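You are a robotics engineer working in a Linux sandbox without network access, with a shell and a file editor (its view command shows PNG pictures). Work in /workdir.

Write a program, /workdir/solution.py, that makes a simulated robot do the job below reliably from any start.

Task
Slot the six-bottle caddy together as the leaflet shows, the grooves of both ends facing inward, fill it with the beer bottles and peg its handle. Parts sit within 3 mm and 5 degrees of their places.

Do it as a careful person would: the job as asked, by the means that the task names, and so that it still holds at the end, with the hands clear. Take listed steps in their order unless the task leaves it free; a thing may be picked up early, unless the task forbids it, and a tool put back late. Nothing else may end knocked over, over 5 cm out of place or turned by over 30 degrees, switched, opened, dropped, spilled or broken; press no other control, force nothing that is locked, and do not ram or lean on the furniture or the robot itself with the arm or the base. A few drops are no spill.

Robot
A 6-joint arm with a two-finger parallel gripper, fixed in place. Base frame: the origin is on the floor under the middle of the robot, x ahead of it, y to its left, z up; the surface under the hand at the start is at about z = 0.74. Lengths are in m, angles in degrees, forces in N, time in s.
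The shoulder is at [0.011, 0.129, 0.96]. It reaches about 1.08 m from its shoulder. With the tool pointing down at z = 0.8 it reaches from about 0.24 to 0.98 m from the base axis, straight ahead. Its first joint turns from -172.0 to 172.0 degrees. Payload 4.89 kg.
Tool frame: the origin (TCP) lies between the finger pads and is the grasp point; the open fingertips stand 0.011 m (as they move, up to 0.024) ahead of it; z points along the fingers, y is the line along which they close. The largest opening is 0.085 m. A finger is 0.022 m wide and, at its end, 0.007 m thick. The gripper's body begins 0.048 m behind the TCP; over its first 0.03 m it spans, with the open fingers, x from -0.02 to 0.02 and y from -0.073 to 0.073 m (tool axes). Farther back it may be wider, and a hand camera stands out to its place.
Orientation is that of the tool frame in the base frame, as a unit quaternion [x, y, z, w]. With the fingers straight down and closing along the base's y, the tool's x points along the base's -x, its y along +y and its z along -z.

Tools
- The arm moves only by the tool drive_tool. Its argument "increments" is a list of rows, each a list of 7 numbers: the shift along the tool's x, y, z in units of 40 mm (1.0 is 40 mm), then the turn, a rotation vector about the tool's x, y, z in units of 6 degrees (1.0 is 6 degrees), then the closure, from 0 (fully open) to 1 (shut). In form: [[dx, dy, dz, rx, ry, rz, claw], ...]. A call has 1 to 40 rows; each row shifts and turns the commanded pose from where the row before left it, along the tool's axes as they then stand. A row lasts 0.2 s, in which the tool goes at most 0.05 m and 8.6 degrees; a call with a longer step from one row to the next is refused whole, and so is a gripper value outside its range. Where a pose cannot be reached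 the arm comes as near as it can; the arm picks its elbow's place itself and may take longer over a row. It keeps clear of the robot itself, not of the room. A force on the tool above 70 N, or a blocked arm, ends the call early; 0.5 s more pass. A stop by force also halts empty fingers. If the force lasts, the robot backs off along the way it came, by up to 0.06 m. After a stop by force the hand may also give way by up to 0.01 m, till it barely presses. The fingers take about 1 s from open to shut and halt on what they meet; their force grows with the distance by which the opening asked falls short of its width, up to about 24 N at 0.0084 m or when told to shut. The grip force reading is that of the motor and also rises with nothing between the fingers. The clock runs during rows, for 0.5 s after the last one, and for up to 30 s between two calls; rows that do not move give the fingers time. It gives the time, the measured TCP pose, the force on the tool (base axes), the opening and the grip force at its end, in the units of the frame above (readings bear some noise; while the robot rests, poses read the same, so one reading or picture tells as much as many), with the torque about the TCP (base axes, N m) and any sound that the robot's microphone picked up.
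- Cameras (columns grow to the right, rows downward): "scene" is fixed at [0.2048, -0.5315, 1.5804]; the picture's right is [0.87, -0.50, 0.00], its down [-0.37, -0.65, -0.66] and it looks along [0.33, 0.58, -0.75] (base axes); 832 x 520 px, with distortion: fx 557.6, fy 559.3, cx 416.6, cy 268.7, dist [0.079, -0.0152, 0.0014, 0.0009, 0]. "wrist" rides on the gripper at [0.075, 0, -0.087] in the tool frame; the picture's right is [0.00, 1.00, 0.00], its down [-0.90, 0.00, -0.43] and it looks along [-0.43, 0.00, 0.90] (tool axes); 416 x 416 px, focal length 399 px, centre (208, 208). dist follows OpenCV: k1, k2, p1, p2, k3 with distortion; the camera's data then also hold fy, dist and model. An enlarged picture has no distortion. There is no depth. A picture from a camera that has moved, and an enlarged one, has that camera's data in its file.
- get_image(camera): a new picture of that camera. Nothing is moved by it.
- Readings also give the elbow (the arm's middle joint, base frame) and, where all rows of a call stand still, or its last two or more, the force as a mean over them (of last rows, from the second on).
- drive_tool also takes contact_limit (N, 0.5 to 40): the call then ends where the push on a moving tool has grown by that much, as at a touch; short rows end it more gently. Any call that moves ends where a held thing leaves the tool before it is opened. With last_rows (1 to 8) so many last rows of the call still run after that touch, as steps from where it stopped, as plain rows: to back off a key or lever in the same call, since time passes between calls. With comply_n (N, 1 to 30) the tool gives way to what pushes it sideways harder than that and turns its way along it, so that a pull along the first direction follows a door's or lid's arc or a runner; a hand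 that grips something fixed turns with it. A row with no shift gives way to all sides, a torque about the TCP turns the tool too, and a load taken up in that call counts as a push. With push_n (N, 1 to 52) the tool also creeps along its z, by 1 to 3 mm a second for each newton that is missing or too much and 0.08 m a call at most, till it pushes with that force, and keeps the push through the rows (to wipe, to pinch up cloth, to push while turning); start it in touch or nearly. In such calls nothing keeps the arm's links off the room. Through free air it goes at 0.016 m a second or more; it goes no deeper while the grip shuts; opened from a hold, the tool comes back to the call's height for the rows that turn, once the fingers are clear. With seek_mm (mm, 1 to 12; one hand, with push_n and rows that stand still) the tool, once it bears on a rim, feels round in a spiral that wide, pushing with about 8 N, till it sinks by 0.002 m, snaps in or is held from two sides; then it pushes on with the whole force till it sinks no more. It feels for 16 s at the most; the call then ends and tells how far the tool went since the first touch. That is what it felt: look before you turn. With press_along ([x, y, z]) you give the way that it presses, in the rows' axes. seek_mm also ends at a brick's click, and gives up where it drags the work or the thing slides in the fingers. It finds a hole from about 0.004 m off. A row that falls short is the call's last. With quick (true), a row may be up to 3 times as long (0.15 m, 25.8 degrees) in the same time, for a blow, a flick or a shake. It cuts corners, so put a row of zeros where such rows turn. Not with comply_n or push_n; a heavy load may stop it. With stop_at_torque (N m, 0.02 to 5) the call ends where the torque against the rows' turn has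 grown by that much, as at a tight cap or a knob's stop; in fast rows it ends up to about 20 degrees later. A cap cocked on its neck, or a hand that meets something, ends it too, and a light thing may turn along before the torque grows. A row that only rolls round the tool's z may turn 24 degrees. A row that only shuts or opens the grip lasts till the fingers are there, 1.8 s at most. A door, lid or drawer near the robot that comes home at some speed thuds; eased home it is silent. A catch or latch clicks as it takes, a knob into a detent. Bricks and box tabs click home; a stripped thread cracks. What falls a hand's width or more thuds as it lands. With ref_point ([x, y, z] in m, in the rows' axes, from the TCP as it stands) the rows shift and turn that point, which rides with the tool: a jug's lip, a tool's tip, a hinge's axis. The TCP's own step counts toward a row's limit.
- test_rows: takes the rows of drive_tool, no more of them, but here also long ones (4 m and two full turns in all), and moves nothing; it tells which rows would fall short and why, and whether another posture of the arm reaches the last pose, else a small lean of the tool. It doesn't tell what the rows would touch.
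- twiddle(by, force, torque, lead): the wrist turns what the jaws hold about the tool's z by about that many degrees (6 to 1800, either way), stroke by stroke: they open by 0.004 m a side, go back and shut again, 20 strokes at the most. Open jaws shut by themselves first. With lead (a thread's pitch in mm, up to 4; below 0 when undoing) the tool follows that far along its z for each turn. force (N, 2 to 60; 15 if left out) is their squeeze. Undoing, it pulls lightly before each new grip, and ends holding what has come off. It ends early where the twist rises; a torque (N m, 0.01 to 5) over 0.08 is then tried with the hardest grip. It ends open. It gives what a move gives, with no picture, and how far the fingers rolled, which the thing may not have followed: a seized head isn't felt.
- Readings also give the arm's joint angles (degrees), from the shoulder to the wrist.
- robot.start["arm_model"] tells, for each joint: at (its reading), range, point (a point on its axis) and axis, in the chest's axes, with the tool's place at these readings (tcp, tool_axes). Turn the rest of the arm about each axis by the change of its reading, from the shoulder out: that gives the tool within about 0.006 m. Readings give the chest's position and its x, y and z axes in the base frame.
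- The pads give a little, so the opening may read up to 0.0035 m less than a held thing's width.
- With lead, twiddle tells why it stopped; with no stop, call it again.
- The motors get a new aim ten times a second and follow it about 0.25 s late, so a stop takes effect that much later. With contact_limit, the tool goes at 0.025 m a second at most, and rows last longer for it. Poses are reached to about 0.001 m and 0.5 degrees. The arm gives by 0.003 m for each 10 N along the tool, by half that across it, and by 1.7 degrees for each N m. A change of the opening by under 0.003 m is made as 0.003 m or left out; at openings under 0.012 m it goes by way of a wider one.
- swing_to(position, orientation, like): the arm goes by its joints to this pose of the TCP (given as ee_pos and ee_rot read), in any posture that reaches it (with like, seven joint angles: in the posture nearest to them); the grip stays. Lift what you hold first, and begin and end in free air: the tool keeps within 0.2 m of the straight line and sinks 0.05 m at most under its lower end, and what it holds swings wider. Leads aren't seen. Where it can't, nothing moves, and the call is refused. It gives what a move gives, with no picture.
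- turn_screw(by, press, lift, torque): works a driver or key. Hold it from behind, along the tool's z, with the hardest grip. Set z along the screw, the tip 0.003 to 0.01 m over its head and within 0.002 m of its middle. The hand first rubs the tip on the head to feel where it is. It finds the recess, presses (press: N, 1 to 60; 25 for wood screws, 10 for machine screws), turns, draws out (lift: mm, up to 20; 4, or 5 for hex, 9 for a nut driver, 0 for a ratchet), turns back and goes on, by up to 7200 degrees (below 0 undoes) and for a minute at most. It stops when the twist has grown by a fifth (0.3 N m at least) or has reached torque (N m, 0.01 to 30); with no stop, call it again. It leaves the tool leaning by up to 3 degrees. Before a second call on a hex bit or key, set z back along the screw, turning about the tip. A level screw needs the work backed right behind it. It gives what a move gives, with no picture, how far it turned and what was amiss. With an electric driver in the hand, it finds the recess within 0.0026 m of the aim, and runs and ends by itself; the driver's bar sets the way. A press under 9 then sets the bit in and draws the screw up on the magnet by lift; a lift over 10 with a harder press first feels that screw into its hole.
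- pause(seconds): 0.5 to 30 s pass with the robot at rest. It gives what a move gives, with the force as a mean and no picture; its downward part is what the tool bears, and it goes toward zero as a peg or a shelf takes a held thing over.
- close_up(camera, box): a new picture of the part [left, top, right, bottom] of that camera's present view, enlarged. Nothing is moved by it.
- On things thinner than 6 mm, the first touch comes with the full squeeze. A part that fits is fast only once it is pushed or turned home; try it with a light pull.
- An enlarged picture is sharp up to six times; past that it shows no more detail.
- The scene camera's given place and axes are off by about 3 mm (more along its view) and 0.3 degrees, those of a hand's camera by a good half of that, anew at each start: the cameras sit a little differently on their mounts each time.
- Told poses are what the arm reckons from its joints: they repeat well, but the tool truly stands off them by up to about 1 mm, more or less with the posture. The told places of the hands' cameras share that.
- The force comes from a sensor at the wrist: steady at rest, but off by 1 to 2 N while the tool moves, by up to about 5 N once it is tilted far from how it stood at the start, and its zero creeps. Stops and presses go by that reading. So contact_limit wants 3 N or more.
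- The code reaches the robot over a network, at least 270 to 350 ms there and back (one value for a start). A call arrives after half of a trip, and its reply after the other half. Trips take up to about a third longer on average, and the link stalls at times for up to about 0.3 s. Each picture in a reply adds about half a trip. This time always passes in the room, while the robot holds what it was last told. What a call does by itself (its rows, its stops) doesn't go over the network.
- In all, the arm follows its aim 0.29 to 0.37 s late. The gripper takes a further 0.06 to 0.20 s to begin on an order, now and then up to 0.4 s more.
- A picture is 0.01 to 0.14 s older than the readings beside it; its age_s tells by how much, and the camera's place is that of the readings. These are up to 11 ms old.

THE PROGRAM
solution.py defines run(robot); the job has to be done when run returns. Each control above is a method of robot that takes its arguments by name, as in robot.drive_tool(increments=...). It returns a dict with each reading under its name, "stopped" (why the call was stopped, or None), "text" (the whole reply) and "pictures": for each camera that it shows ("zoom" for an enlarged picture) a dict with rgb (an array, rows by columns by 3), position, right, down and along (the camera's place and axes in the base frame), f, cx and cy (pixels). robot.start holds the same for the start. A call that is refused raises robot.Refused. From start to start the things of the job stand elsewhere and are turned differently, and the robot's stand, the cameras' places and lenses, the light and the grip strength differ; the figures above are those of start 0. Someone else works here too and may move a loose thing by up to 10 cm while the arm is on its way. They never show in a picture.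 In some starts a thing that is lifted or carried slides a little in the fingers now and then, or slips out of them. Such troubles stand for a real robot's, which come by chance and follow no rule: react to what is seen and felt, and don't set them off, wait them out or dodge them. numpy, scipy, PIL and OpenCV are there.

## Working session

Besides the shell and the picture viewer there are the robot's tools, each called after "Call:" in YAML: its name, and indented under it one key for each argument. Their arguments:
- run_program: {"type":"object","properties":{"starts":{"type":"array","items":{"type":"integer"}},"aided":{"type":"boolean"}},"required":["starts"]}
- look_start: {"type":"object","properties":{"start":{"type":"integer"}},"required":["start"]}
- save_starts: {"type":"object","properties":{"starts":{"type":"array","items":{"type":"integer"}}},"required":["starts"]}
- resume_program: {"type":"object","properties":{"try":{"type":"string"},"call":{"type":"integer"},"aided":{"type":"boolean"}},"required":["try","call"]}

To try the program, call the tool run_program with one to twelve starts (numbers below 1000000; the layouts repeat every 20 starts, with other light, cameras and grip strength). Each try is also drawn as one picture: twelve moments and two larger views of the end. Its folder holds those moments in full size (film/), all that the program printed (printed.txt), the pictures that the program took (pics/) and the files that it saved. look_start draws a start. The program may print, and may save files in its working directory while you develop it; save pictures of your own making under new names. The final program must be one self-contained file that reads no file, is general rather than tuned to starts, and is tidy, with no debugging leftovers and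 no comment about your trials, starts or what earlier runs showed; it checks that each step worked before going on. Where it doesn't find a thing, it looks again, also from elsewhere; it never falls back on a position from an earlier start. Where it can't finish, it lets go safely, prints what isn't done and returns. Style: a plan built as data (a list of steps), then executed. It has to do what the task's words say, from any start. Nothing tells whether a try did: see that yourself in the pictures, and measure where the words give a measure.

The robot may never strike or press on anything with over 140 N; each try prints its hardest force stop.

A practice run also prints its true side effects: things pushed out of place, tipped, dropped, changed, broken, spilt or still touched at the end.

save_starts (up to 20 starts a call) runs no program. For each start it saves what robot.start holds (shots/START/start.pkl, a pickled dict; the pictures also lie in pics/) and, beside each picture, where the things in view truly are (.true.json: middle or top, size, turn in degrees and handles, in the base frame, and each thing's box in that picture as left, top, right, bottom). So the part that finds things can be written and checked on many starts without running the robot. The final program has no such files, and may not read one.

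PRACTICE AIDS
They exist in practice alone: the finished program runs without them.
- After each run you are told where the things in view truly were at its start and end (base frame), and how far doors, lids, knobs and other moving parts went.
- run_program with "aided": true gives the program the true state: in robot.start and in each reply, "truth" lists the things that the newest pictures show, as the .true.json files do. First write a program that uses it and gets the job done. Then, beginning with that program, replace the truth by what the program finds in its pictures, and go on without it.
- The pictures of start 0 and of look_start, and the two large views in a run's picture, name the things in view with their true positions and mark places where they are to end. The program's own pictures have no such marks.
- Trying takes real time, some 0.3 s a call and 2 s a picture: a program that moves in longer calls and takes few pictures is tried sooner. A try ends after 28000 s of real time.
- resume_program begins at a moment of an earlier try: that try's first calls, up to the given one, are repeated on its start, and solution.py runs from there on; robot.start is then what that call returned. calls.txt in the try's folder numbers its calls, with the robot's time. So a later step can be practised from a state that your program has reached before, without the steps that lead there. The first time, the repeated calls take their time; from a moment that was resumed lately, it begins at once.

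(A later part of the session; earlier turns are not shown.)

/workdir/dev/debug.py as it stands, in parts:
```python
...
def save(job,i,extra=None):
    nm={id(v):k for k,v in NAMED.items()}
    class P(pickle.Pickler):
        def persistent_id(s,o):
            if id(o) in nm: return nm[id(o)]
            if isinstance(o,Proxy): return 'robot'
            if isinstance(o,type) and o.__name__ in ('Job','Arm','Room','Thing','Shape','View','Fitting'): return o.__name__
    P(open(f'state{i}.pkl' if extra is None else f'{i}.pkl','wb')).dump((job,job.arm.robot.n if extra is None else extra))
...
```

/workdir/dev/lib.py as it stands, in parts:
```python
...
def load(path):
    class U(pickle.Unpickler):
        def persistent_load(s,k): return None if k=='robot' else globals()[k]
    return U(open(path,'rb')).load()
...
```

```bash
cd /workdir; sed -n 1420,1900p solution.py
```

```text
class Fitting:
    """Brings the held part along a straight way to its seat on a base; left is how far it still has to go."""

    def __init__(self, site, base, seat, way, start=None):
        self.site, self.arm, self.base, self.seat, self.way = site, site.arm, base, seat, way
        self.part, self.felt = site.load[0], np.eye(4)
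        self.start = self.left() if start is None else start

    def goal(self, left=0.0):
        return along(self.base.pose @ self.seat @ self.felt, *(-self.way * left))

    def direction(self):
        return self.goal()[:3, :3] @ self.way

    def miss(self, left=0.0):
        """Where each leading corner of the part is from its place, in the seat's axes."""
        tips = self.part.kind.tips
        return apply(inverse(self.goal(left)) @ self.arm.pose @ self.site.load[1], tips) - tips

    def left(self):
        return -self.miss().mean(0) @ self.way

    def sight(self):
        self.site.sight(self.site.floor, *([] if self.base is self.site.floor else [(self.base, AT_REST)]))

    def back_out(self, left):
        if self.left() < left - 1:
            self.site.shift(self.direction() * (self.left() - left), 3)

    def align(self, left, play):
        """Brings the part in line with its seat, that far short of it.

        The arm leaves out small steps and lands a little off its aim, anew each time. So each
        correction goes by way of a larger step, and later ones only nudge the aim.
        """
        arm, tips, shifts, turns = self.arm, self.part.kind.tips, 0, 0
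        for attempt in range(12):
            allowed = np.clip(0.35 * np.array(play), 0.18, 1.0) * (1.3 + 0.1 * attempt)
            miss, place = self.miss(left), arm.pose @ self.site.load[1]
            tilt = vector(inverse(self.goal()) @ place)[3:]
            twisted = np.abs(tilt).max() > 0.45 or np.any(np.abs(miss - miss.mean(0)) > 0.8 * allowed)
            if not twisted and np.all(np.abs(miss) <= allowed):
                return
            turns += twisted
            change = -np.r_[miss.mean(0) / (1 + shifts), tilt * twisted / np.clip(turns, 1, 3)]
            shifts = min(shifts + 1, 2) if np.linalg.norm(miss.mean(0)) < 2 else 0
            pivot = self.goal()
            pivot[:3, 3] = apply(place, tips).mean(0)
            detour = np.r_[1.3 * (self.way == 0) - 2 * self.way, self.way * twisted]
            tool, aside = (about_frame(pivot, change + extra) @ arm.pose for extra in (0, detour))
            self.site.check(arm.drive(between(arm.pose, aside, 4, 1.5) + [aside, tool, tool]))
            if twisted:
                arm.look(apply(place, tips))

    def feel(self, level, give):
        """Steps past an edge that is met that far from the seat; gives the corners that bear on it, if any."""
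        arm, direction = self.arm, self.direction()
        force, torque = arm.force, arm.torque
        marks = np.arange(level - 3, max(level - 10 - give, 0), -1.5 if give else -6)
        for step in -np.diff([self.left(), *marks]):
            self.site.shift(direction * step, 5)
            twist = (arm.torque - torque) @ arm.pose[:3, 1] * (len(self.part.kind.tips) > 1)
            if (force - arm.force) @ direction > 2.5 or abs(twist) > 0.1:
                levers = apply(self.part.pose, self.part.kind.tips) - arm.pose[:3, 3]
                blamed = np.flatnonzero(np.cross(direction, levers) @ arm.pose[:3, 1] * twist > 0)
                return list(blamed if len(blamed) else range(len(levers)))
        return []

    def slide_in(self, level):
        """Slides the part round on the edge that it bears on; tells whether it sank past it."""
        way = self.direction() @ self.arm.pose[:3, :3]
        self.site.check(self.arm.drive([self.arm.pose] * 2, push_n=8, seek_mm=3, press_along=[*map(float, way)]))
        return self.left() < level / 3

    def thread(self, level, play, give=0, sliding=False):
        """Gets the part past an edge that it meets that far from its seat and that leaves it this play.

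        The edge may give way by so much; on a flat one the part can be slid about.
        """
        guesses = Guesses(self.part.kind.tips, self.way, play)
        if self.left() > level + LEAD_IN + 3:
            self.advance(level + HOVER, slack=12)
            if self.left() > level + HOVER + 2.5:
                lower = shifted(self.part.pose, self.direction() * (self.left() - level))
                self.site.gripped = inverse(self.arm.pose) @ lower
                self.site.shift(self.direction() * -HOVER, 3)
        for _ in range(9):
            self.sight()
            self.felt = guesses.best()
            self.align(level + HOVER, play)
            tried = inverse(self.base.pose @ self.seat) @ self.part.pose
            blamed = self.feel(level, give)
            if not blamed or sliding and self.slide_in(level):
                return
            guesses.missed(tried, blamed)
            self.back_out(level + HOVER)
        raise Trouble(f"the {self.part.kind.name} does not go in")

    def advance(self, left, past=0.0, limit=4.0, slack=3.0):
        """Moves the part straight on till it is that far from its seat, or up to past farther till it meets something.

        After a touch it goes on as long as it gets farther with a light push; it may end short by the slack.
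        """
        before, force = np.inf, self.arm.force
        while left + 2.5 < self.left() < before - 1.5 or past and before == np.inf:
            start, before, slow = self.arm.pose, self.left(), max(left, 3)
            marks = np.r_[np.linspace(before, slow, int(max(before - slow, 0) / 4) + 2)[1:],
                          np.arange(slow - 1.5, left - past - 0.1, -1.5)]
            path = [shifted(start, self.direction() * (before - mark)) for mark in marks if mark < before]
            self.site.check(self.arm.drive(path, contact_limit=limit))
            if (force - self.arm.force) @ self.direction() > limit:
                break
        if self.left() > left + slack:
            raise Trouble(f"the {self.part.kind.name} caught on its way")
        if past and self.left() < left - past + 1.5:
            raise Trouble(f"the {self.part.kind.name} did not meet its seat")


def withdrawn(T, way, left):
    """The pose from which a part still has that far to go to T: straight down, or along its own way."""
    return shifted(T, -left * (way if way is DOWNWARD else T[:3, :3] @ way))


def centred(hold, planned):
    """The hold once the pads have centred the part and turned it parallel to them."""
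    change = vector(hold @ inverse(planned))
    return motion(change * [1, 0, 1, 0, 1, 0]) @ planned


class Job(Site):
    """The kinds of step that the plan is made of."""

    fitting, showings, idle_force, handle_slack = None, 0, None, 1.0

    def stances(self, part, poses, grip, way, lefts, clearance=0.8):
        """Those poses of a part at which the hand fits, and along the way that leads to them; the roomiest first."""
        kind, found = part.kind, []
        for T in poses:
            tools = [withdrawn(T, way, left) @ grip for left in np.linspace(*lefts, 6)]
            coming = [along(tools[0], z=-share * STANDOFF) for share in (0, 0.5, 1)]
            if self.load or all(map(handy, tools + coming)):
                gap = min(self.room.gaps(coming, kind.opening(grip), but=[part], most=8).min(),
                          self.room.gaps(tools, kind.width(grip), but=[part], most=8).min())
                if gap > clearance:
                    found.append((abs(roll(tools[0])) / 60 - gap, T))
        return [T for _, T in sorted(found, key=first)]

    def choose(self, parts, grips, seats, way, lefts):
        """One of the parts, put in the pose to think of it in, and a grip for which every move is possible."""
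        kind = parts[0].kind
        for clearance, grip, part in product((0.8, -1), grips, parts):
            starts = self.stances(part, kind.turned(part.pose), grip, DOWNWARD, (0, kind.lift), clearance)[:2]
            ends = self.stances(part, seats, grip, way, lefts, clearance)[:2] if starts else ()
            for start, end in product(starts, ends):
                out = [T @ grip for T in kind.way_out(start)]
                if self.room.gaps(out, kind.width(grip), but=[part]).min() > clearance and self.room.route(
                        out[-1], withdrawn(end, way, lefts[1]) @ grip, kind.width(grip), (part, inverse(grip))):
                    part.pose = start
                    return part, grip
        raise Awkward(f"no way to bring the {kind.name} to its place", parts[0])

    def take(self, part, grip, sigmas=FLAT):
        """Looks at the part from close by and shuts the fingers on it."""
        arm, kind = self.arm, part.kind

        def look():
            fit = fit_pose([arm.look()], kind.shape, part.pose, sigmas, self.room.bodies(part, *self.trays))
            if fit.support() < 0.5:
                raise Missing(f"the {kind.name} is not where it was", part)
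            part.pose = fit.pose

        if abs(arm.width - kind.opening(grip)) > 3:
            arm.grip(kind.opening(grip))
        self.go(along(part.pose @ grip, z=-STANDOFF))
        if part.base in self.trays:
            self.sight(part.base)
        look()
        if arm.move(part.pose @ grip, 5, contact_limit=6) and arm.move(part.pose @ grip, 3, contact_limit=6):
            raise Missing(f"the fingers met something at the {kind.name}", part)
        look()
        self.idle_force = arm.force
        arm.grip(0)
        if abs(arm.width - kind.width(grip)) > 3.5:
            part.misses += (part.pose,)
            raise Missing(f"the fingers missed the {kind.name}", part)
        self.gripped = centred(inverse(arm.pose) @ part.pose, inverse(grip))
        self.load, self.showings = (part, self.gripped), 0

    def pick(self, part, grip):
        """Takes a part and draws it out of its tray."""
        self.take(part, grip)
        part.base = None
        tool = inverse(self.gripped)
        self.check(self.arm.drive([T @ tool for T in part.kind.way_out(self.arm.pose @ self.gripped)]))

    def let_go(self):
        (part, hold), self.load, self.fitting, self.backdrop = self.load, None, None, None
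        self.arm.grip(part.kind.opening(inverse(hold)))
        self.arm.move(along(self.arm.pose, z=-STANDOFF), 8)

    def show(self, hover):
        """Holds the part up over that tool pose, turned broadside to the scene camera, and measures the hold.

        A picture of that place without the part, the backdrop, later tells the part's edges from all others.
        Each further showing of one hold is from another side.
        """
        (part, hold), eye = self.load, np.array(self.arm.scene["position"]) * 1000
        caddy = np.concatenate([apply(thing.pose, thing.shape.skin) for thing in (self.floor, *self.built())])
        rise = max(caddy[:, 2].max() + 20 - apply(hover @ hold, part.shape.skin)[:, 2].min(), 10)
        tool = raised(hover, hover[2, 3] + rise)
        middle = pose(*apply(tool @ hold, part.shape.skin).mean(0))
        poses = {turn: about_frame(middle, [0, 0, 0, 0, 0, turn]) @ tool for turn in range(-80, 81, 20)}
        if not self.backdrop:
            sweep = [apply(T @ hold, part.shape.skin) for T in (hover, *poses.values())]
            self.backdrop = self.arm.look_from_afar(np.concatenate([caddy, *sweep]))

        def worth(turn):
            T = poses[turn]
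            seen = 1 - hidden(apply(T @ hold, part.shape.skin), eye, robot_bodies(T, self.arm.width), 0).mean()
            facing = abs(T[:3, 1] @ unit((eye - middle[:3, 3]) * [1, 1, 0]))
            return seen * min(facing, 0.75) - abs(turn) / 600

        turns = sorted(poses, key=worth, reverse=True)[self.showings % 3:]
        self.showings += 1
        if next(self.tour((poses[turn] for turn in turns), 5), None) is not None:
            self.sight(self.floor, broadside=True)

    def bring(self, kind, base, seats, way, lefts):
        """Takes a part, unless one is held, and brings it to where its way into one of the seats begins."""
        if not self.load:
            parts = sorted(self.spare(kind), key=lambda part: (part.base is not None, -np.hypot(*part.pose[:2, 3])))
            self.pick(*self.choose(parts, kind.grips, [base.pose @ seat for seat in seats], way, lefts))
        part, hold = self.load
        ends = self.stances(part, [base.pose @ seat for seat in seats], inverse(hold), way, lefts, -6)
        if not ends:
            raise Trouble(f"no room for the hand at the place of the {kind.name}")
        fitting = Fitting(self, base, inverse(base.pose) @ ends[0], way, lefts[1])
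        self.show(fitting.goal(fitting.start) @ inverse(hold))
        self.go(fitting.goal(fitting.start) @ inverse(self.load[1]))
        self.fitting = fitting
        return fitting

    def lower(self, kind, base, seats, gates):
        """Lowers a part of that kind to one of the seats, past the gates: (distance from the seat, play) pairs."""
        fitting = self.bring(kind, base, seats, DOWNWARD, (0, gates[0][0] + LEAD_IN))
        for gate in gates:
            fitting.thread(*gate)
        fitting.advance(0, 8, kind.push, kind.slack)
        part, seat = fitting.part, base.pose @ fitting.seat
        self.let_go()
        part.pose = seat @ pose(*np.clip((inverse(seat) @ part.pose)[:2, 3], -1, 1))
        part.base, part.seat = self.floor, inverse(self.floor.pose) @ seat
        self.make_sure(part)

    def make_sure(self, part):
        """Checks that a part that was let go sits in its place."""
        seen = self.sight(self.floor, (part, AT_REST))[0] > (0.62 if part.kind is PEGS else 0.4)
        if not seen and (finding := self.examine(part, [part.pose], (AT_REST, AT_REST)))[0] > 0.5:
            seen, part.pose = True, finding[1]
        miss = vector(inverse(self.floor.pose @ part.seat) @ part.pose)
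        good = seen and np.linalg.norm(miss[:3]) < 3 and np.linalg.norm(miss[3:]) < 5
        part.base = self.floor if good else None
        if not good:
            text = f"the {part.kind.name} does not sit in its place"
            raise Trouble(text) if seen else Missing(text, part)

    def place(self, kind, seat, gates):
        self.lower(kind, self.floor, kind.turned(seat), gates)

    def holes(self, T):
        """Where the holes of both ends are along a handle at T, the rear one first."""
        return np.sort([apply(inverse(T) @ end.pose, [0, 0, HOLE_Z])[0] for end in self.built(ENDS)])

    def start_handle(self, gate):
        """Pushes the handle through one end until it balances there; the end leans along with it."""
        seats = HANDLES.turned(pose(z=HOLE_Z + HANDLE_HEIGHT / 2) @ AFLOAT)
        fitting = self.bring(HANDLES, self.floor, seats, FORWARD, (END_X, gate[0] + LEAD_IN))
        fitting.thread(*gate)
        fitting.advance(END_X, limit=5)
        self.ends_lean = True
        for _ in range(4):
            fitting.sight()
            short = self.holes(fitting.part.pose)[0]
            if short < 1.5:
                break
            self.shift(fitting.direction() * short, 3, contact_limit=4)
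        self.let_go()
        fitting.part.base, fitting.part.seat = self.floor, fitting.seat @ inverse(AFLOAT)

    def find_handle(self, handle):
        """Measures the ends and the handle from several sides; in one end alone it may tip and move with that."""
        seat = self.floor.pose @ handle.seat
        ahead = (inverse(seat) @ handle.pose)[0, 3]
        level, hole, tips = along(seat, ahead), along(seat, -END_X, 0, -HANDLE_HEIGHT / 2), ahead < END_X - HANDLE_HALF
        views = self.all_round(np.concatenate([apply(T, HANDLE.skin) for T in (level, seat)]), 380, 3)
        self.lean(self.built(ENDS), views)
        spans, sigmas = (22, 1, 0, 0, 9 * tips, 1), (2, 0.7, 1, 0.5, tips, 1)
        fit = likeliest(views, HANDLE, level, spans, sigmas, self.room.bodies(handle), hole)
        if fit.support() < 0.4:
            raise Missing("the handle is not where it was", self.floor)
        handle.pose = shifted(fit.pose, UP * (hole - fit.pose @ inverse(level) @ hole)[2, 3])

    def retake(self, handle):
        """Takes the handle between the ends."""
        seat = self.floor.pose @ handle.seat
        for grip in SECOND_HOLDS:
            if self.stances(handle, [seat], grip, FORWARD, (0, END_X)) and \
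                    self.stances(handle, [handle.pose], grip, DOWNWARD, (0, 0)):
                self.go(along(handle.pose @ grip, z=-STANDOFF))
                self.sight(self.floor)
                return self.take(handle, grip, (0, 0.5, 0.1, 0, 0.1, 0.5))
        raise Trouble("no room for the hand on the handle")

    def straighten(self, fitting):
        """Stands the ends upright, which lean along with the handle and stay so on the slats that they shift.

        The handle bears on the end that leans more and draws it back, and then lifts off both.
        Its height goes by feel, since ends that it presses on can't right themselves.
        """
        for _ in range(5):
            leans = self.holes(fitting.goal()) - about(END_X)
            pressure = (self.arm.force - self.idle_force)[2]
            fitting.felt = along(fitting.felt, z=fitting.miss()[0, 2] + ARM_GIVE * pressure)
            fitting.align(0, (1.2, 2, 2))
            if np.abs(leans).max() < 2:
                return
            k, home = np.abs(leans).argmax(), self.arm.pose
            side, ahead = 2 * k - 1, fitting.direction() * leans[k]
            bearing = about_frame(along(fitting.goal(), x=-side * END_X), [0, 0, 0, 0, 0.9 * side, 0]) @ home
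            path = between(home, shifted(home, ahead), 4) + [shifted(bearing, ahead)] * 2
            path += between(path[-1], bearing, 3) + [bearing]
            self.check(self.arm.drive(path + [shifted(home, UP * z) for z in np.repeat([0, 1.2, 2.4, 0], 3)]))
            fitting.sight()

    def handle_sits(self, handle):
        """Whether the handle is centred and the ends stand upright."""
        self.find_handle(handle)
        self.sight(self.floor, (handle, (2, 0.5, 0.3, 0.2, 0.2, 0.2)))
        seat = self.floor.pose @ handle.seat
        miss, leans = (inverse(seat) @ handle.pose)[:3, 3], self.holes(seat) - about(END_X)
        return max(abs(miss[0]), np.linalg.norm(miss) / 1.4, np.abs(leans).max() / 2) <= self.handle_slack

    def settle(self, handle):
        """Centres the held handle between upright ends and lets it go; each further try is judged less strictly."""
        self.straighten(Fitting(self, self.floor, handle.seat, FORWARD))
        self.let_go()
        if not self.handle_sits(handle):
            self.handle_slack = min(self.handle_slack + 0.25, 2.1)
            raise Trouble("the handle and the ends do not sit in their places")

    def finish_handle(self, gate):
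        """Pushes the handle on through the other end."""
        handle, = self.built(HANDLES)
        self.find_handle(handle)
        self.retake(handle)
        fitting = self.fitting = Fitting(self, self.floor, handle.seat @ AFLOAT, FORWARD)
        if fitting.left() > 5:
            fitting.sight()
            if fitting.left() > gate[0] - 12:
                fitting.align(fitting.left(), (FREE, 1.5, 1.5))
                fitting.thread(*gate)
            fitting.advance(0, limit=5)
            fitting.sight()
        self.settle(handle)

    def trim_handle(self):
        """Centres the handle anew if the pegs have drawn it aside as they went in."""
        handle, = self.built(HANDLES)
        if not self.handle_sits(handle):
            self.retake(handle)
            self.settle(handle)

    def peg(self, outward, gate):
        """Sets a peg in the handle's hole at the far or the near end."""
        handle, = self.built(HANDLES)
        side = np.sign(handle.pose[:3, 0] @ self.floor.pose[:3, 0]) * outward
        seats = [pose(side * PEG_X, 0, 28, 90 * (1 + side) + yaw) for yaw in range(-75, 76, 25)]
        self.lower(PEGS, handle, seats, [gate])

    def perches(self, part):
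        """Poses in which a lying part is easy to take: a peg on its tray's free middle, a board across two caps."""
        kind = part.kind
        if kind is PEGS:
            middle = apply(part.home[0].pose, [-1, 80, 7.5])
            return [T for yaw in (0, 40, -40, 80, -80) for T in kind.turned(pose(*middle, yaw) @ LYING @ pose(z=20))]
        (_, thickness, height), caps = kind.widths, [bottle.pose[:3, 3] for bottle in self.spare(BOTTLES)]
        span, turns = (130, (0,)) if kind.shape is SLAT else (110, (0, -15, 15))
        pairs = [pose(*(a + b) / 2, np.degrees(np.arctan2(*(b - a)[1::-1])) + turn)
                 for a, b, turn in product(caps, caps, turns) if 60 < np.linalg.norm(b - a) < span]
        poses = [along(pair, 28 * (kind.shape is SLAT), -height / 2, thickness / 2) @ ON_FACE for pair in pairs]
        return [T for grip in kind.grips for T in self.stances(part, poses, grip, DOWNWARD, (0, kind.lift), 2)]

    def perch(self, part):
        """Moves a part that lies awkwardly to a perch; tells whether a side hold on it was possible."""
        kind, rests = part.kind, self.perches(part) if part.kind.side_holds and part.pose[2, 2] < 0.5 else ()
        try:
            self.pick(*self.choose([part], kind.side_holds, rests, DOWNWARD, (0, LEAD_IN)))
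        except Awkward:
            return False
        hold = self.load[1]
        for rest in self.stances(part, rests, inverse(hold), DOWNWARD, (0, LEAD_IN), -6)[:1]:
            self.go(shifted(rest, UP * LEAD_IN) @ inverse(hold))
        self.shift(DOWNWARD * (LEAD_IN - 1), 2, contact_limit=4)
        self.let_go()
        return True

    def drag(self, board):
        """Draws a lying board away from what crowds it, under the shut fingers; tells whether it did."""
        points, across = apply(board.pose, board.shape.skin), board.pose[:3, 2]
        if ON_FACE is not board.kind.fallen[0] or abs(across[2]) > 0.2:
            return False
        gaps = {way: self.room.gap(points + way * across + 17 * UP, board) - abs(way) / 10 for way in range(-25, 26, 5)}
        way = max(gaps, key=gaps.get)
        if gaps[way] < gaps[0] + 3:
            return False
        top = np.r_[points.mean(0)[:2], points[:, 2].max() + fingertip(0) + 10] + 4 * np.sign(way) * across
        self.arm.grip(0)
        for _ in self.tour((tool_pose(top, heading(board.pose) + turn) for turn in (90, -90)), 0):
            self.shift(DOWNWARD * 14, 2, contact_limit=4)
            self.shift(way * across, 3, push_n=6)
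            self.shift(UP * STANDOFF)
            board.pose = shifted(board.pose, way * across * [1, 1, 0])
            return True
        return False

    def make_room(self, part):
        """Stands the short dividers aside, on which the long one may have fallen; tells whether it moved any.

        They are pushed askew and hard to see then, so wide fingers take them by their outer ends.
        """
        arm, (tray, _) = self.arm, part.home
        shorts = [thing for thing in self.members(tray) if thing.kind is SHORT and part.kind is LONG]
        for short in shorts:
            holds = grips(np.sign(short.home[1][1, 3]) * 47, 12, (0,), (0, 180))
            tool = min((tray.pose @ short.home[1] @ hold for hold in holds), key=lambda T: abs(roll(T)))
            arm.grip(36)
            self.go(along(tool, z=-STANDOFF))
            if not arm.move(tool, 5, contact_limit=4):
                arm.grip(0)
            if abs(arm.width - SHORT.widths[1]) < 3.5:
                self.load, short.base = (short, inverse(tool) @ tray.pose @ short.home[1]), None
                self.shift(UP * 20, 4)
                self.shift(tray.pose[:3, 0] * 105)
                self.shift(DOWNWARD * 20, 2, contact_limit=4)
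                self.let_go()
            else:
                self.recover(None)
        return not all(short.base for short in shorts)

    def regain(self, part):
        while not self.find_part(part):
            if not self.make_room(part):
                raise Lost(f"the {part.kind.name} was not found where it can be taken")

    def ease(self, part):
        """Brings a part that lies awkwardly to where it can be taken, or else doubts that it lies there."""
        if self.drag(part):
            self.regain(part)
        if not self.perch(part):
            if not self.make_room(part):
                part.misses += (part.pose,)
            self.regain(part)

    def recover(self, trouble):
        """Gets clear, back along the way in, and looks for what went missing."""
        arm, fitting, self.fitting = self.arm, self.fitting, None
        if self.load and self.load[0].base is self.floor:
            if fitting and fitting.left() < fitting.start - 4:
                self.shift(fitting.direction() * -3, 3)
                self.shift(fitting.direction() * (fitting.left() - fitting.start), 3, contact_limit=5)
            self.let_go()
        elif self.load and fitting:
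            fitting.back_out(fitting.start)
        elif not self.load:
            arm.grip(max(arm.width + 12, 30) if arm.asked == 0 else arm.asked)
            if self.room.gaps([arm.pose], arm.width)[0] < 10:
                arm.move(along(arm.pose, z=-STANDOFF), 5, contact_limit=10)
        if isinstance(trouble, Missing) and trouble.thing is self.floor:
            before = self.floor.pose
            self.find_group(self.floor)
```

```bash
cd /workdir; cat dev/build.sh dev/seg.sh; ls runs/059_start240/pics | grep png | awk -F_ '$1>560' | tr '\n' ' '; awk '$2>1230 && $2<1620' runs/059_start240/calls.txt | awk '{printf "%s:%s:%s ", $1,$2,substr($4,1,2)}'
```

```text
#!/bin/bash
# usage: build.sh [last step] [run folder, step to resume]
cd /workdir; cat src/[a-h]*.py dev/debug.py $EXTRA > solution.py
echo "LAST=${1:-99}" >> solution.py
if [ -n "$2" ]; then echo "RESUME=('$2',$3)" >> solution.py; grep -E "^(STEP $3 |END)" runs/$2/log.txt | head -1; else echo "RESUME=None" >> solution.py; fi
python3 -m py_compile solution.py
#!/bin/bash
# usage: seg.sh run n0 n1 [width]: compact log between two calls
awk -v a=$2 -v b=$3 '/^   d[0-9]+/{n=substr($1,2)+0} n>=a&&n<=b' /workdir/runs/$1*/log.txt | sed -E "s/^   d/d/; s/ t[0-9]+ / /; s/\{'contact_limit': ([0-9.]+)\}/<\1>/; s/stopped in row ([0-9]+): the force.*/STOP\1/; s/\[ +/[/g; s/ +\]/]/g; s/ +/ /g" | cut -c1-${4:-130}
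564_wrist.png 565_zoom.png 567_wrist.png 568_zoom.png 569_wrist.png 571_wrist.png 574_zoom.png 576_wrist.png 577_zoom.png 579_wrist.png 580_zoom.png 585_wrist.png 586_zoom.png 590_wrist.png 591_zoom.png 596_wrist.png 597_zoom.png 599_wrist.png 600_zoom.png 601_wrist.png 603_wrist.png 606_zoom.png 608_wrist.png 609_zoom.png 611_wrist.png 612_zoom.png 617_wrist.png 618_zoom.png 622_wrist.png 623_zoom.png 628_wrist.png 629_zoom.png 632_wrist.png 633_zoom.png 634_wrist.png 636_wrist.png 639_zoom.png 641_wrist.png 642_zoom.png 644_wrist.png 645_zoom.png 650_wrist.png 651_zoom.png 655_wrist.png 656_zoom.png 662_wrist.png 663_zoom.png 667_wrist.png 668_zoom.png 669_wrist.png 671_wrist.png 674_zoom.png 676_wrist.png 677_zoom.png 679_wrist.png 680_zoom.png 694_wrist.png 695_zoom.png 697_wrist.png 698_zoom.png 702_zoom.png 704_zoom.png 707_zoom.png 709_wrist.png 710_zoom.png 712_wrist.png 714_wrist.png 716_wrist.png 717_zoom.png 719_zoom.png 721_zoom.png 738_wrist.png 739_zoom.png 746_wrist.png 747_zoom.png 749_zoom.png 751_zoom.png 753_zoom.png 756_wrist.png 757_zoom.png 759_wrist.png 761_wrist.png 763_wrist.png 764_zoom.png 766_zoom.png 768_wrist.png 769_zoom.png 771_zoom.png 786_wrist.png 787_zoom.png 789_zoom.png 792_wrist.png 793_zoom.png 796_wrist.png 797_zoom.png 799_wrist.png 800_zoom.png 805_zoom.png 807_zoom.png 809_zoom.png 810_wrist.png 811_zoom.png 815_zoom.png 817_zoom.png 819_zoom.png 822_wrist.png 823_zoom.png 825_wrist.png 827_wrist.png 829_wrist.png 830_zoom.png 832_wrist.png 833_zoom.png 849_wrist.png 850_zoom.png 857_zoom.png 859_zoom.png 861_zoom.png 862_wrist.png 863_zoom.png 865_wrist.png 866_zoom.png 867_wrist.png 869_wrist.png 872_zoom.png 874_wrist.png 875_zoom.png 877_wrist.png 878_zoom.png 892_wrist.png 893_zoom.png 896_wrist.png 897_zoom.png 898_wrist.png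 901_wrist.png 902_zoom.png 904_zoom.png 906_zoom.png 908_wrist.png 910_wrist.png 912_wrist.png 914_wrist.png 916_wrist.png 918_wrist.png 920_zoom.png 922_zoom.png 924_wrist.png 926_wrist.png 929_zoom.png 931_wrist.png 932_zoom.png 935_wrist.png 936_zoom.png 938_zoom.png 944_wrist.png 945_zoom.png 947_zoom.png 949_zoom.png 951_zoom.png 952_wrist.png 953_zoom.png 586:1231.2:dr 587:1233.0:dr 588:1233.5:cl 589:1239.7:dr 590:1240.0:ge 591:1240.5:cl 592:1244.0:dr 593:1244.3:ge 594:1244.8:cl 595:1248.0:dr 596:1249.3:dr 597:1250.7:dr 598:1255.1:dr 599:1255.4:ge 600:1255.9:cl 601:1258.1:dr 602:1259.5:dr 603:1263.9:dr 604:1264.2:ge 605:1264.7:cl 606:1267.5:dr 607:1269.3:dr 608:1271.8:dr 609:1273.5:dr 610:1275.7:dr 611:1276.1:ge 612:1276.6:cl 613:1278.8:dr 614:1284.2:dr 615:1284.5:ge 616:1285.0:cl 617:1285.8:ge 618:1289.0:dr 619:1289.4:ge 620:1291.2:dr 621:1293.2:dr 622:1293.5:cl 623:1299.8:dr 624:1300.1:ge 625:1300.6:cl 626:1303.7:dr 627:1304.1:ge 628:1304.6:cl 629:1307.7:dr 630:1309.1:dr 631:1310.2:dr 632:1311.4:dr 633:1312.6:dr 634:1313.7:dr 635:1314.9:dr 636:1316.1:dr 637:1317.2:dr 638:1318.4:dr 639:1319.6:dr 640:1320.8:dr 641:1327.8:dr 642:1328.1:ge 643:1328.6:cl 644:1332.3:dr 645:1332.6:ge 646:1333.1:cl 647:1336.5:dr 648:1338.7:dr 649:1343.1:dr 650:1343.5:cl 651:1349.5:dr 652:1349.8:cl 653:1353.8:dr 654:1354.1:cl 655:1364.2:dr 656:1364.5:ge 657:1365.1:cl 658:1368.6:dr 659:1369.0:ge 660:1371.9:dr 661:1372.2:ge 662:1374.0:dr 663:1374.3:ge 664:1374.8:cl 665:1379.6:dr 666:1380.0:cl 667:1381.9:dr 668:1382.2:cl 669:1384.5:dr 670:1385.9:dr 671:1387.5:dr 672:1389.0:dr 673:1390.4:dr 674:1391.9:dr 675:1393.5:dr 676:1394.9:dr 677:1396.5:dr 678:1398.0:dr 679:1399.4:dr 680:1400.9:dr 681:1402.4:dr 682:1404.0:dr 683:1405.5:dr 684:1406.9:dr 685:1407.2:ge 686:1407.7:cl 687:1411.6:dr 688:1415.6:dr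 689:1417.2:dr 690:1419.3:dr 691:1426.9:dr 692:1427.3:ge 693:1427.8:cl 694:1444.1:dr 695:1444.5:cl 696:1450.4:dr 697:1450.8:cl 698:1458.8:dr 699:1459.1:cl 700:1469.8:dr 701:1474.0:dr 702:1474.3:ge 703:1474.8:cl 704:1478.5:dr 705:1478.9:ge 706:1482.0:dr 707:1482.4:ge 708:1484.1:dr 709:1484.5:ge 710:1485.0:cl 711:1490.3:dr 712:1490.7:cl 713:1495.6:dr 714:1495.9:ge 715:1496.5:cl 716:1500.2:dr 717:1500.5:cl 718:1502.4:dr 719:1503.8:dr 720:1505.0:dr 721:1506.2:dr 722:1507.4:dr 723:1508.5:dr 724:1509.7:dr 725:1510.9:dr 726:1512.0:dr 727:1513.2:dr 728:1514.4:dr 729:1515.6:dr 730:1517.8:dr 731:1518.1:ge 732:1518.6:cl 733:1522.3:dr 734:1522.6:cl 735:1524.5:dr 736:1529.7:dr 737:1530.1:ge 738:1530.6:cl 739:1534.2:dr 740:1538.8:dr 741:1539.1:ge 742:1539.6:cl 743:1545.9:dr 744:1546.3:ge 745:1546.8:cl 746:1550.3:dr 747:1552.5:dr 748:1561.1:dr 749:1563.9:dr 750:1564.2:cl 751:1570.2:dr 752:1570.5:cl 753:1578.4:dr 754:1578.7:cl 755:1580.9:ge 756:1581.4:cl 757:1585.0:dr 758:1588.4:dr 759:1588.8:cl 760:1594.8:dr 761:1595.2:cl 762:1603.2:dr 763:1603.5:cl 764:1614.2:dr 765:1618.8:dr 766:1619.1:ge 767:1619.6:cl 
```

```bash
cd /workdir; python3 - <<'E'
from PIL import Image, ImageDraw
import json
P='runs/059_start240/pics/'
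N=['697_wrist','698_zoom','709_wrist','710_zoom','716_wrist','717_zoom','719_zoom','721_zoom','738_wrist','739_zoom','746_wrist','747_zoom']
W=Image.new('RGB',(4*480,3*420))
for i,n in enumerate(N):
    im=Image.open(P+n+'.png').convert('RGB'); im.thumbnail((480,420)); ImageDraw.Draw(im).text((4,4),n,fill=(255,255,0))
    W.paste(im,((i%4)*480,(i//4)*420)); print(n,json.load(open(P+n+'.json'))['position'])
W.save('view/240_drag.png')
E
cat dev/debug.py; sed -n 700,790p solution.py; sed -n 1900,1925p solution.py
```

```text
697_wrist [0.419, -0.0205, 1.0017]
698_zoom [0.2196, 0.7353, 1.532]
709_wrist [0.6935, 0.1138, 1.0621]
710_zoom [0.2196, 0.7353, 1.532]
716_wrist [0.6868, 0.1072, 1.0175]
717_zoom [0.2196, 0.7353, 1.532]
719_zoom [0.6692, 0.1055, 1.0432]
721_zoom [0.6688, 0.1053, 1.044]
738_wrist [0.7093, 0.1254, 1.0446]
739_zoom [0.2196, 0.7353, 1.532]
746_wrist [0.4782, 0.0852, 1.2551]
747_zoom [0.2196, 0.7353, 1.532]
# ---- development wrapper
import pickle,sys,os,time,traceback,io
np.set_printoptions(precision=2,suppress=True,linewidth=200)
LOG=open('log.txt','w'); ORDER=open('order.txt','w'); FITS=open('fits.pkl','wb'); TRUTH=open('truth.pkl','wb')
def log(*a): print(*a,file=LOG,flush=True)
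class Proxy:
    def __init__(s,r,n=0): s.r=r; s.n=n; s.start=r.start
    def __getattr__(s,k):
        f=getattr(s.r,k)
        if k=='Refused': return f
        def g(**kw):
            s.n+=1; out=f(**kw)
            for p in (out.get('pictures') or {}).values(): p['n']=s.n; ORDER.write(f'{s.n}\n'); ORDER.flush()
            if out.get('pictures') and out.get('truth'): pickle.dump((s.n,JOB[0].arm.pose if JOB else None,out['truth']),TRUTH); TRUTH.flush()
            if k=='drive_tool':
                rows=np.array(kw['increments']); o={a:b for a,b in kw.items() if a!='increments'}
                snd={a:b for a,b in out.items() if a not in KNOWN}
                log(f"   d{s.n} t{out['time']:.0f} r{len(rows)}",np.round(np.array(out['ee_pos'])*1000,1),'F',np.array(out['contact_force']),'M',np.array(out['wrist_torque'])+np.cross(Rotation.from_quat(out['ee_rot']).as_matrix()[:,2]*.142,out['contact_force']),'w%.1f'%(out['width']*1000),o or '',(out['stopped'] or '')[:60],snd or '',EXTRA(out))
            return out
        return g
KNOWN={'stopped','text','time','ee_pos','ee_rot','contact_force','wrist_torque','width','grip_force','joint angles','elbow','chest position','chest axes','pictures','truth','mean force',"joints allow a turn about the tool's z of"}
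EXTRA=lambda out:''
_print=print
_vinit=View.__init__
def vinit(s,p): _vinit(s,p); s.n=p.get('n',0)
View.__init__=vinit
_adjust=adjust
def adjust(sightings,bl,sigmas,reaches):
    t=time.time(); f=_adjust(sightings,bl,sigmas,reaches)
    recs=[]
    for v,sh,pl in sightings:
        a=visible_edges(v,sh,pl(f.values),[*bl,*[(s,at(f.values)) for w,s,at in sightings if w.rgb is v.rgb and at is not pl]]); recs.append((v.n,a[1].astype('f4')))
    inner=any(f.name in ('new_hold','scour') for f in traceback.extract_stack(limit=7))
    if not inner: pickle.dump(recs,FITS); FITS.flush()
    if len(reaches) and not QUIET and not inner and sys._getframe(2).f_code.co_name not in ('<genexpr>',) and sys._getframe(3).f_code.co_name not in ('<genexpr>','spot','slid'): log('  fit',sorted({v.n for v,*_ in sightings}),*[f.values[i:i+6] for i in range(6*(len(f.values)>12 or len(sightings)==2),len(f.values),6)],'sup',(f.agreed/(f.shown+3)),f.shown.astype(int),'%.1fs'%(time.time()-t))
    return f
QUIET=False
def trace(cls,name,after):
    f=getattr(cls,name)
    def g(s,*a,**k):
        r=f(s,*a,**k); after(s,r,*a,**k); return r
    setattr(cls,name,g)
trace(Fitting,'feel',lambda s,r,level,*a:log('  feel',[int(i) for i in r],'level %.1f left %.1f'%(level,s.left()),'miss',s.miss().ravel(),'felt',vector(s.felt)))
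trace(Fitting,'align',lambda s,r,left,*a:log('  align',s.arm.robot.n,s.miss(left).ravel()))
trace(Fitting,'advance',lambda s,r,left,*a,**k:log('  advance %.1f -> %.1f'%(left,s.left())))
trace(Job,'choose',lambda s,r,parts,grips,*a:log('  choose',r[0].pose[:3,3],'grip',[i for i,g in enumerate(grips) if g is r[1]],'roll',round(roll(r[0].pose@r[1]))))
NAMED={k:v for k,v in list(globals().items()) if isinstance(v,(Shape,Kind))}
def save(job,i,extra=None):
    nm={id(v):k for k,v in NAMED.items()}
    class P(pickle.Pickler):
        def persistent_id(s,o):
            if id(o) in nm: return nm[id(o)]
            if isinstance(o,Proxy): return 'robot'
            if isinstance(o,type) and o.__name__ in ('Job','Arm','Room','Thing','Shape','View','Fitting'): return o.__name__
    P(open(f'state{i}.pkl' if extra is None else f'{i}.pkl','wb')).dump((job,job.arm.robot.n if extra is None else extra))
View.__getstate__=lambda s:{k:v for k,v in s.__dict__.items() if k not in ('tone','layers','unexplained')}
def _setstate(s,d): s.__dict__.update(d); s.tone=cv2.GaussianBlur(np.sqrt(s.rgb.astype(np.float32)+8),(0,0),0.7); s.layers=[s.tone]; s.unexplained=np.ones(s.rgb.shape[:2],np.float32)
View.__setstate__=_setstate
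_match=Site.match
def match(s,*a):
    save(s,f'match{a[2].n}',a); return _match(s,*a)
Site.match=match
JOB=[]
def restore(path,robot):
    class U(pickle.Unpickler):
        def persistent_load(s,k): return robot if k=='robot' else globals()[k]
    job,robot.n=U(open(path,'rb')).load(); job.__dict__.setdefault('least_support',0.6); return job
_recover=Job.recover
def recover(s,e):
    if e:
        r=s.arm.robot; log('TROUBLE',r.n,repr(e)); print(STEP[0],r.n,e); save(s,f'trouble{r.n}',STEP[0])
        r.get_image(camera='wrist'); r.get_image(camera='scene')
    _recover(s,e)
Job.recover=recover
trace(Site,'new_hold',lambda s,r,n,f,b:r and log('  SLID' if travel(s.load[0].shape,s.gripped,s.load[1])>2.5 else '  rehold',n.n,'show'*b,vector(inverse(pose(z=14))@s.gripped@inverse(s.load[1])@pose(z=14))[[0,2,4]]))
STEP=[0]
def run(robot):
    robot=Proxy(robot); first=0
    pending=[]
    if RESUME and RESUME[1]>30:
        job=restore(f'/workdir/runs/{RESUME[0]}/trouble{RESUME[1]}.pkl',robot); first,robot.n=robot.n,RESUME[1]
        pending=[Missing('resumed',[t for t in job.room.things if t.kind and t.base is None][0])]
    elif RESUME: job=restore(f'/workdir/runs/{RESUME[0]}/state{RESUME[1]}.pkl',robot); first=RESUME[1]
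    else: job=Job(robot)
    t0=time.time(); JOB.append(job)
    try:
        for i,(name,action,*args) in list(enumerate(PLAN))[first:LAST]:
            STEP[0]=i; save(job,i); log(f'STEP {i} {name} call {robot.n} real {time.time()-t0:.0f} cpu {time.process_time():.0f}')
            def act(*a):
                if pending: raise pending.pop()
                return action(*a)
            e=carry_out(job,act,args)
            if e: log('GAVE UP',repr(e)); print('gave up',i,e); break
        else: save(job,i+1); print('done')
        log(f'END call {robot.n} real {time.time()-t0:.0f} cpu {time.process_time():.0f}')
        job.recover(None); job.withdraw(); robot.get_image(camera='scene')
    except Exception as e:
        log('FAILED',traceback.format_exc()); print('step',STEP,repr(e))

class Arm:
    """Moves the tool and takes pictures; poses are in the frame in which the hand camera is placed."""

    def __init__(self, robot):
        self.robot, self.reply = robot, {}
        self.pose, self.offset = np.eye(4), np.zeros(3)
        self.hand_fix, self.scene_fix = np.eye(4), np.eye(4)
        self.asked = FULL_OPENING
        self.scene = robot.start["pictures"]["scene"]
        self.note(robot.start)
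        self.hand_view(robot.start["pictures"]["wrist"], 1.0)

    def note(self, reply):
        self.pose = self.pose.copy()
        if list(reply["ee_rot"]) != list(self.reply.get("ee_rot", ())):
            self.pose[:3, :3] = Rotation.from_quat(reply["ee_rot"]).as_matrix()
        self.pose[:3, 3] = np.array(reply["ee_pos"]) * 1000 + self.offset
        self.force = np.array(reply["contact_force"])
        self.torque = reply["wrist_torque"] + np.cross(self.pose[:3, 2] * SENSOR_BACK / 1000, self.force)
        self.width, self.reply = reply["width"] * 1000, reply

    def drive(self, path, **options):
        """Runs the tool through the poses of path, one row each; tells why it stopped early, if it did."""
        claw = float(np.clip(1 - self.asked / FULL_OPENING, 0, 1))
        for k in range(0, len(path), 38):
            poses = [self.pose, *between(self.pose, path[k], 45, 8.2), *path[k + 1:k + 38]]
            rows = [[*map(float, vector(inverse(a) @ b) / ROW_UNITS), claw] for a, b in zip(poses, poses[1:])]
            self.note(self.robot.drive_tool(increments=rows, **options))
            if self.reply["stopped"]:
                break
        return self.reply["stopped"]

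    def move(self, target, step=10.0, **options):
        return self.drive(between(self.pose, target, step, step / 4), **options)

    def shift(self, offset, step=10.0, **options):
        return self.move(shifted(self.pose, offset), step, **options)

    def pads(self):
        """The level frame between the pads, about whose y a held part can turn."""
        return levelled(along(self.pose, z=14))

    def grip(self, opening):
        self.asked = opening
        self.drive([self.pose])

    def hand_view(self, picture, gain=0.2):
        view = View(picture)
        view.camera, view.tool = view.told @ self.hand_fix, view.told @ inverse(MOUNT)
        view.blockers = [(fingers(round(self.width), 2.0), view.tool)]
        self.offset += gain * (view.tool[:3, 3] - np.array(self.reply["ee_pos"]) * 1000 - self.offset)
        self.pose = view.tool
        return view

    def zoom(self, camera, pixels, size, least):
        """An enlarged picture of the box round the pixels, in a picture of that size."""
        low, high = pixels.min(0), pixels.max(0)
        sides = np.clip((high - low) * 1.1, least, size).astype(int)
        corner = np.clip((low + high - sides) / 2, 0, size - sides).astype(int)
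        box = [*map(int, corner), *map(int, corner + sides)]
        return self.robot.close_up(camera=camera, box=box)["pictures"]["zoom"]

    def look(self, points=None, least=110):
        """A picture from the hand camera, enlarged round the points if there are any."""
        if points is None:
            return self.hand_view(self.robot.get_image(camera="wrist")["pictures"]["wrist"])
        local = apply(inverse(self.pose @ MOUNT @ self.hand_fix), points)
        pixels = np.clip(208 + 399.2 * local[:, :2] / np.maximum(local[:, 2:], 1), 0, 416)
        return self.hand_view(self.zoom("wrist", pixels, np.array([416, 416]), least))

    def look_from_afar(self, points):
        """An enlarged picture of the points from the scene camera."""
        whole = View(self.scene)
        whole.camera = self.scene_fix @ whole.told
        view = View(self.zoom("scene", whole.project(points), whole.size, 80))
        view.camera, view.blockers = self.scene_fix @ view.told, robot_bodies(self.pose, self.width)
        view.subject = points
        return view


# ---------------------------------------------------------------- routes

CRUISE_Z = 1010.0


@dataclass(eq=False)
class Thing:
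    shape: Shape
    pose: np.ndarray
    kind: object = None
            self.find_group(self.floor)
            self.least_support -= 0.1 * (travel(FLOOR, before, self.floor.pose) < 8)
        elif isinstance(trouble, Missing) and trouble.thing.base is not self.floor:
            self.regain(trouble.thing)
        elif isinstance(trouble, Awkward):
            self.ease(trouble.thing)

    def withdraw(self):
        """Sets down what is still held, where it came from if the hand gets there, and takes the hand clear."""
        if self.load and self.load[0].base is None:
            part, hold = self.load
            tray, seat = part.home
            homes = (along(T, z=part.kind.lift + 10) @ inverse(hold) for T in part.kind.turned(tray.pose @ seat))
            next(self.tour(homes, 0), None)
            self.shift(DOWNWARD * (apply(part.pose, part.shape.skin)[:, 2].min() - TABLE_Z + 3), 2, contact_limit=4)
        if self.load:
            self.let_go()
        self.park()


# ---------------------------------------------------------------- the plan

# The leaflet stands behind the caddy and leans back; this wedge, placed by the caddy's floor, holds it.
LEAFLET = Shape().solid([(x, y, z) for y in about(230) for x, z in ((145, 0), (400, 0), (210, 250), (400, 250))])
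```

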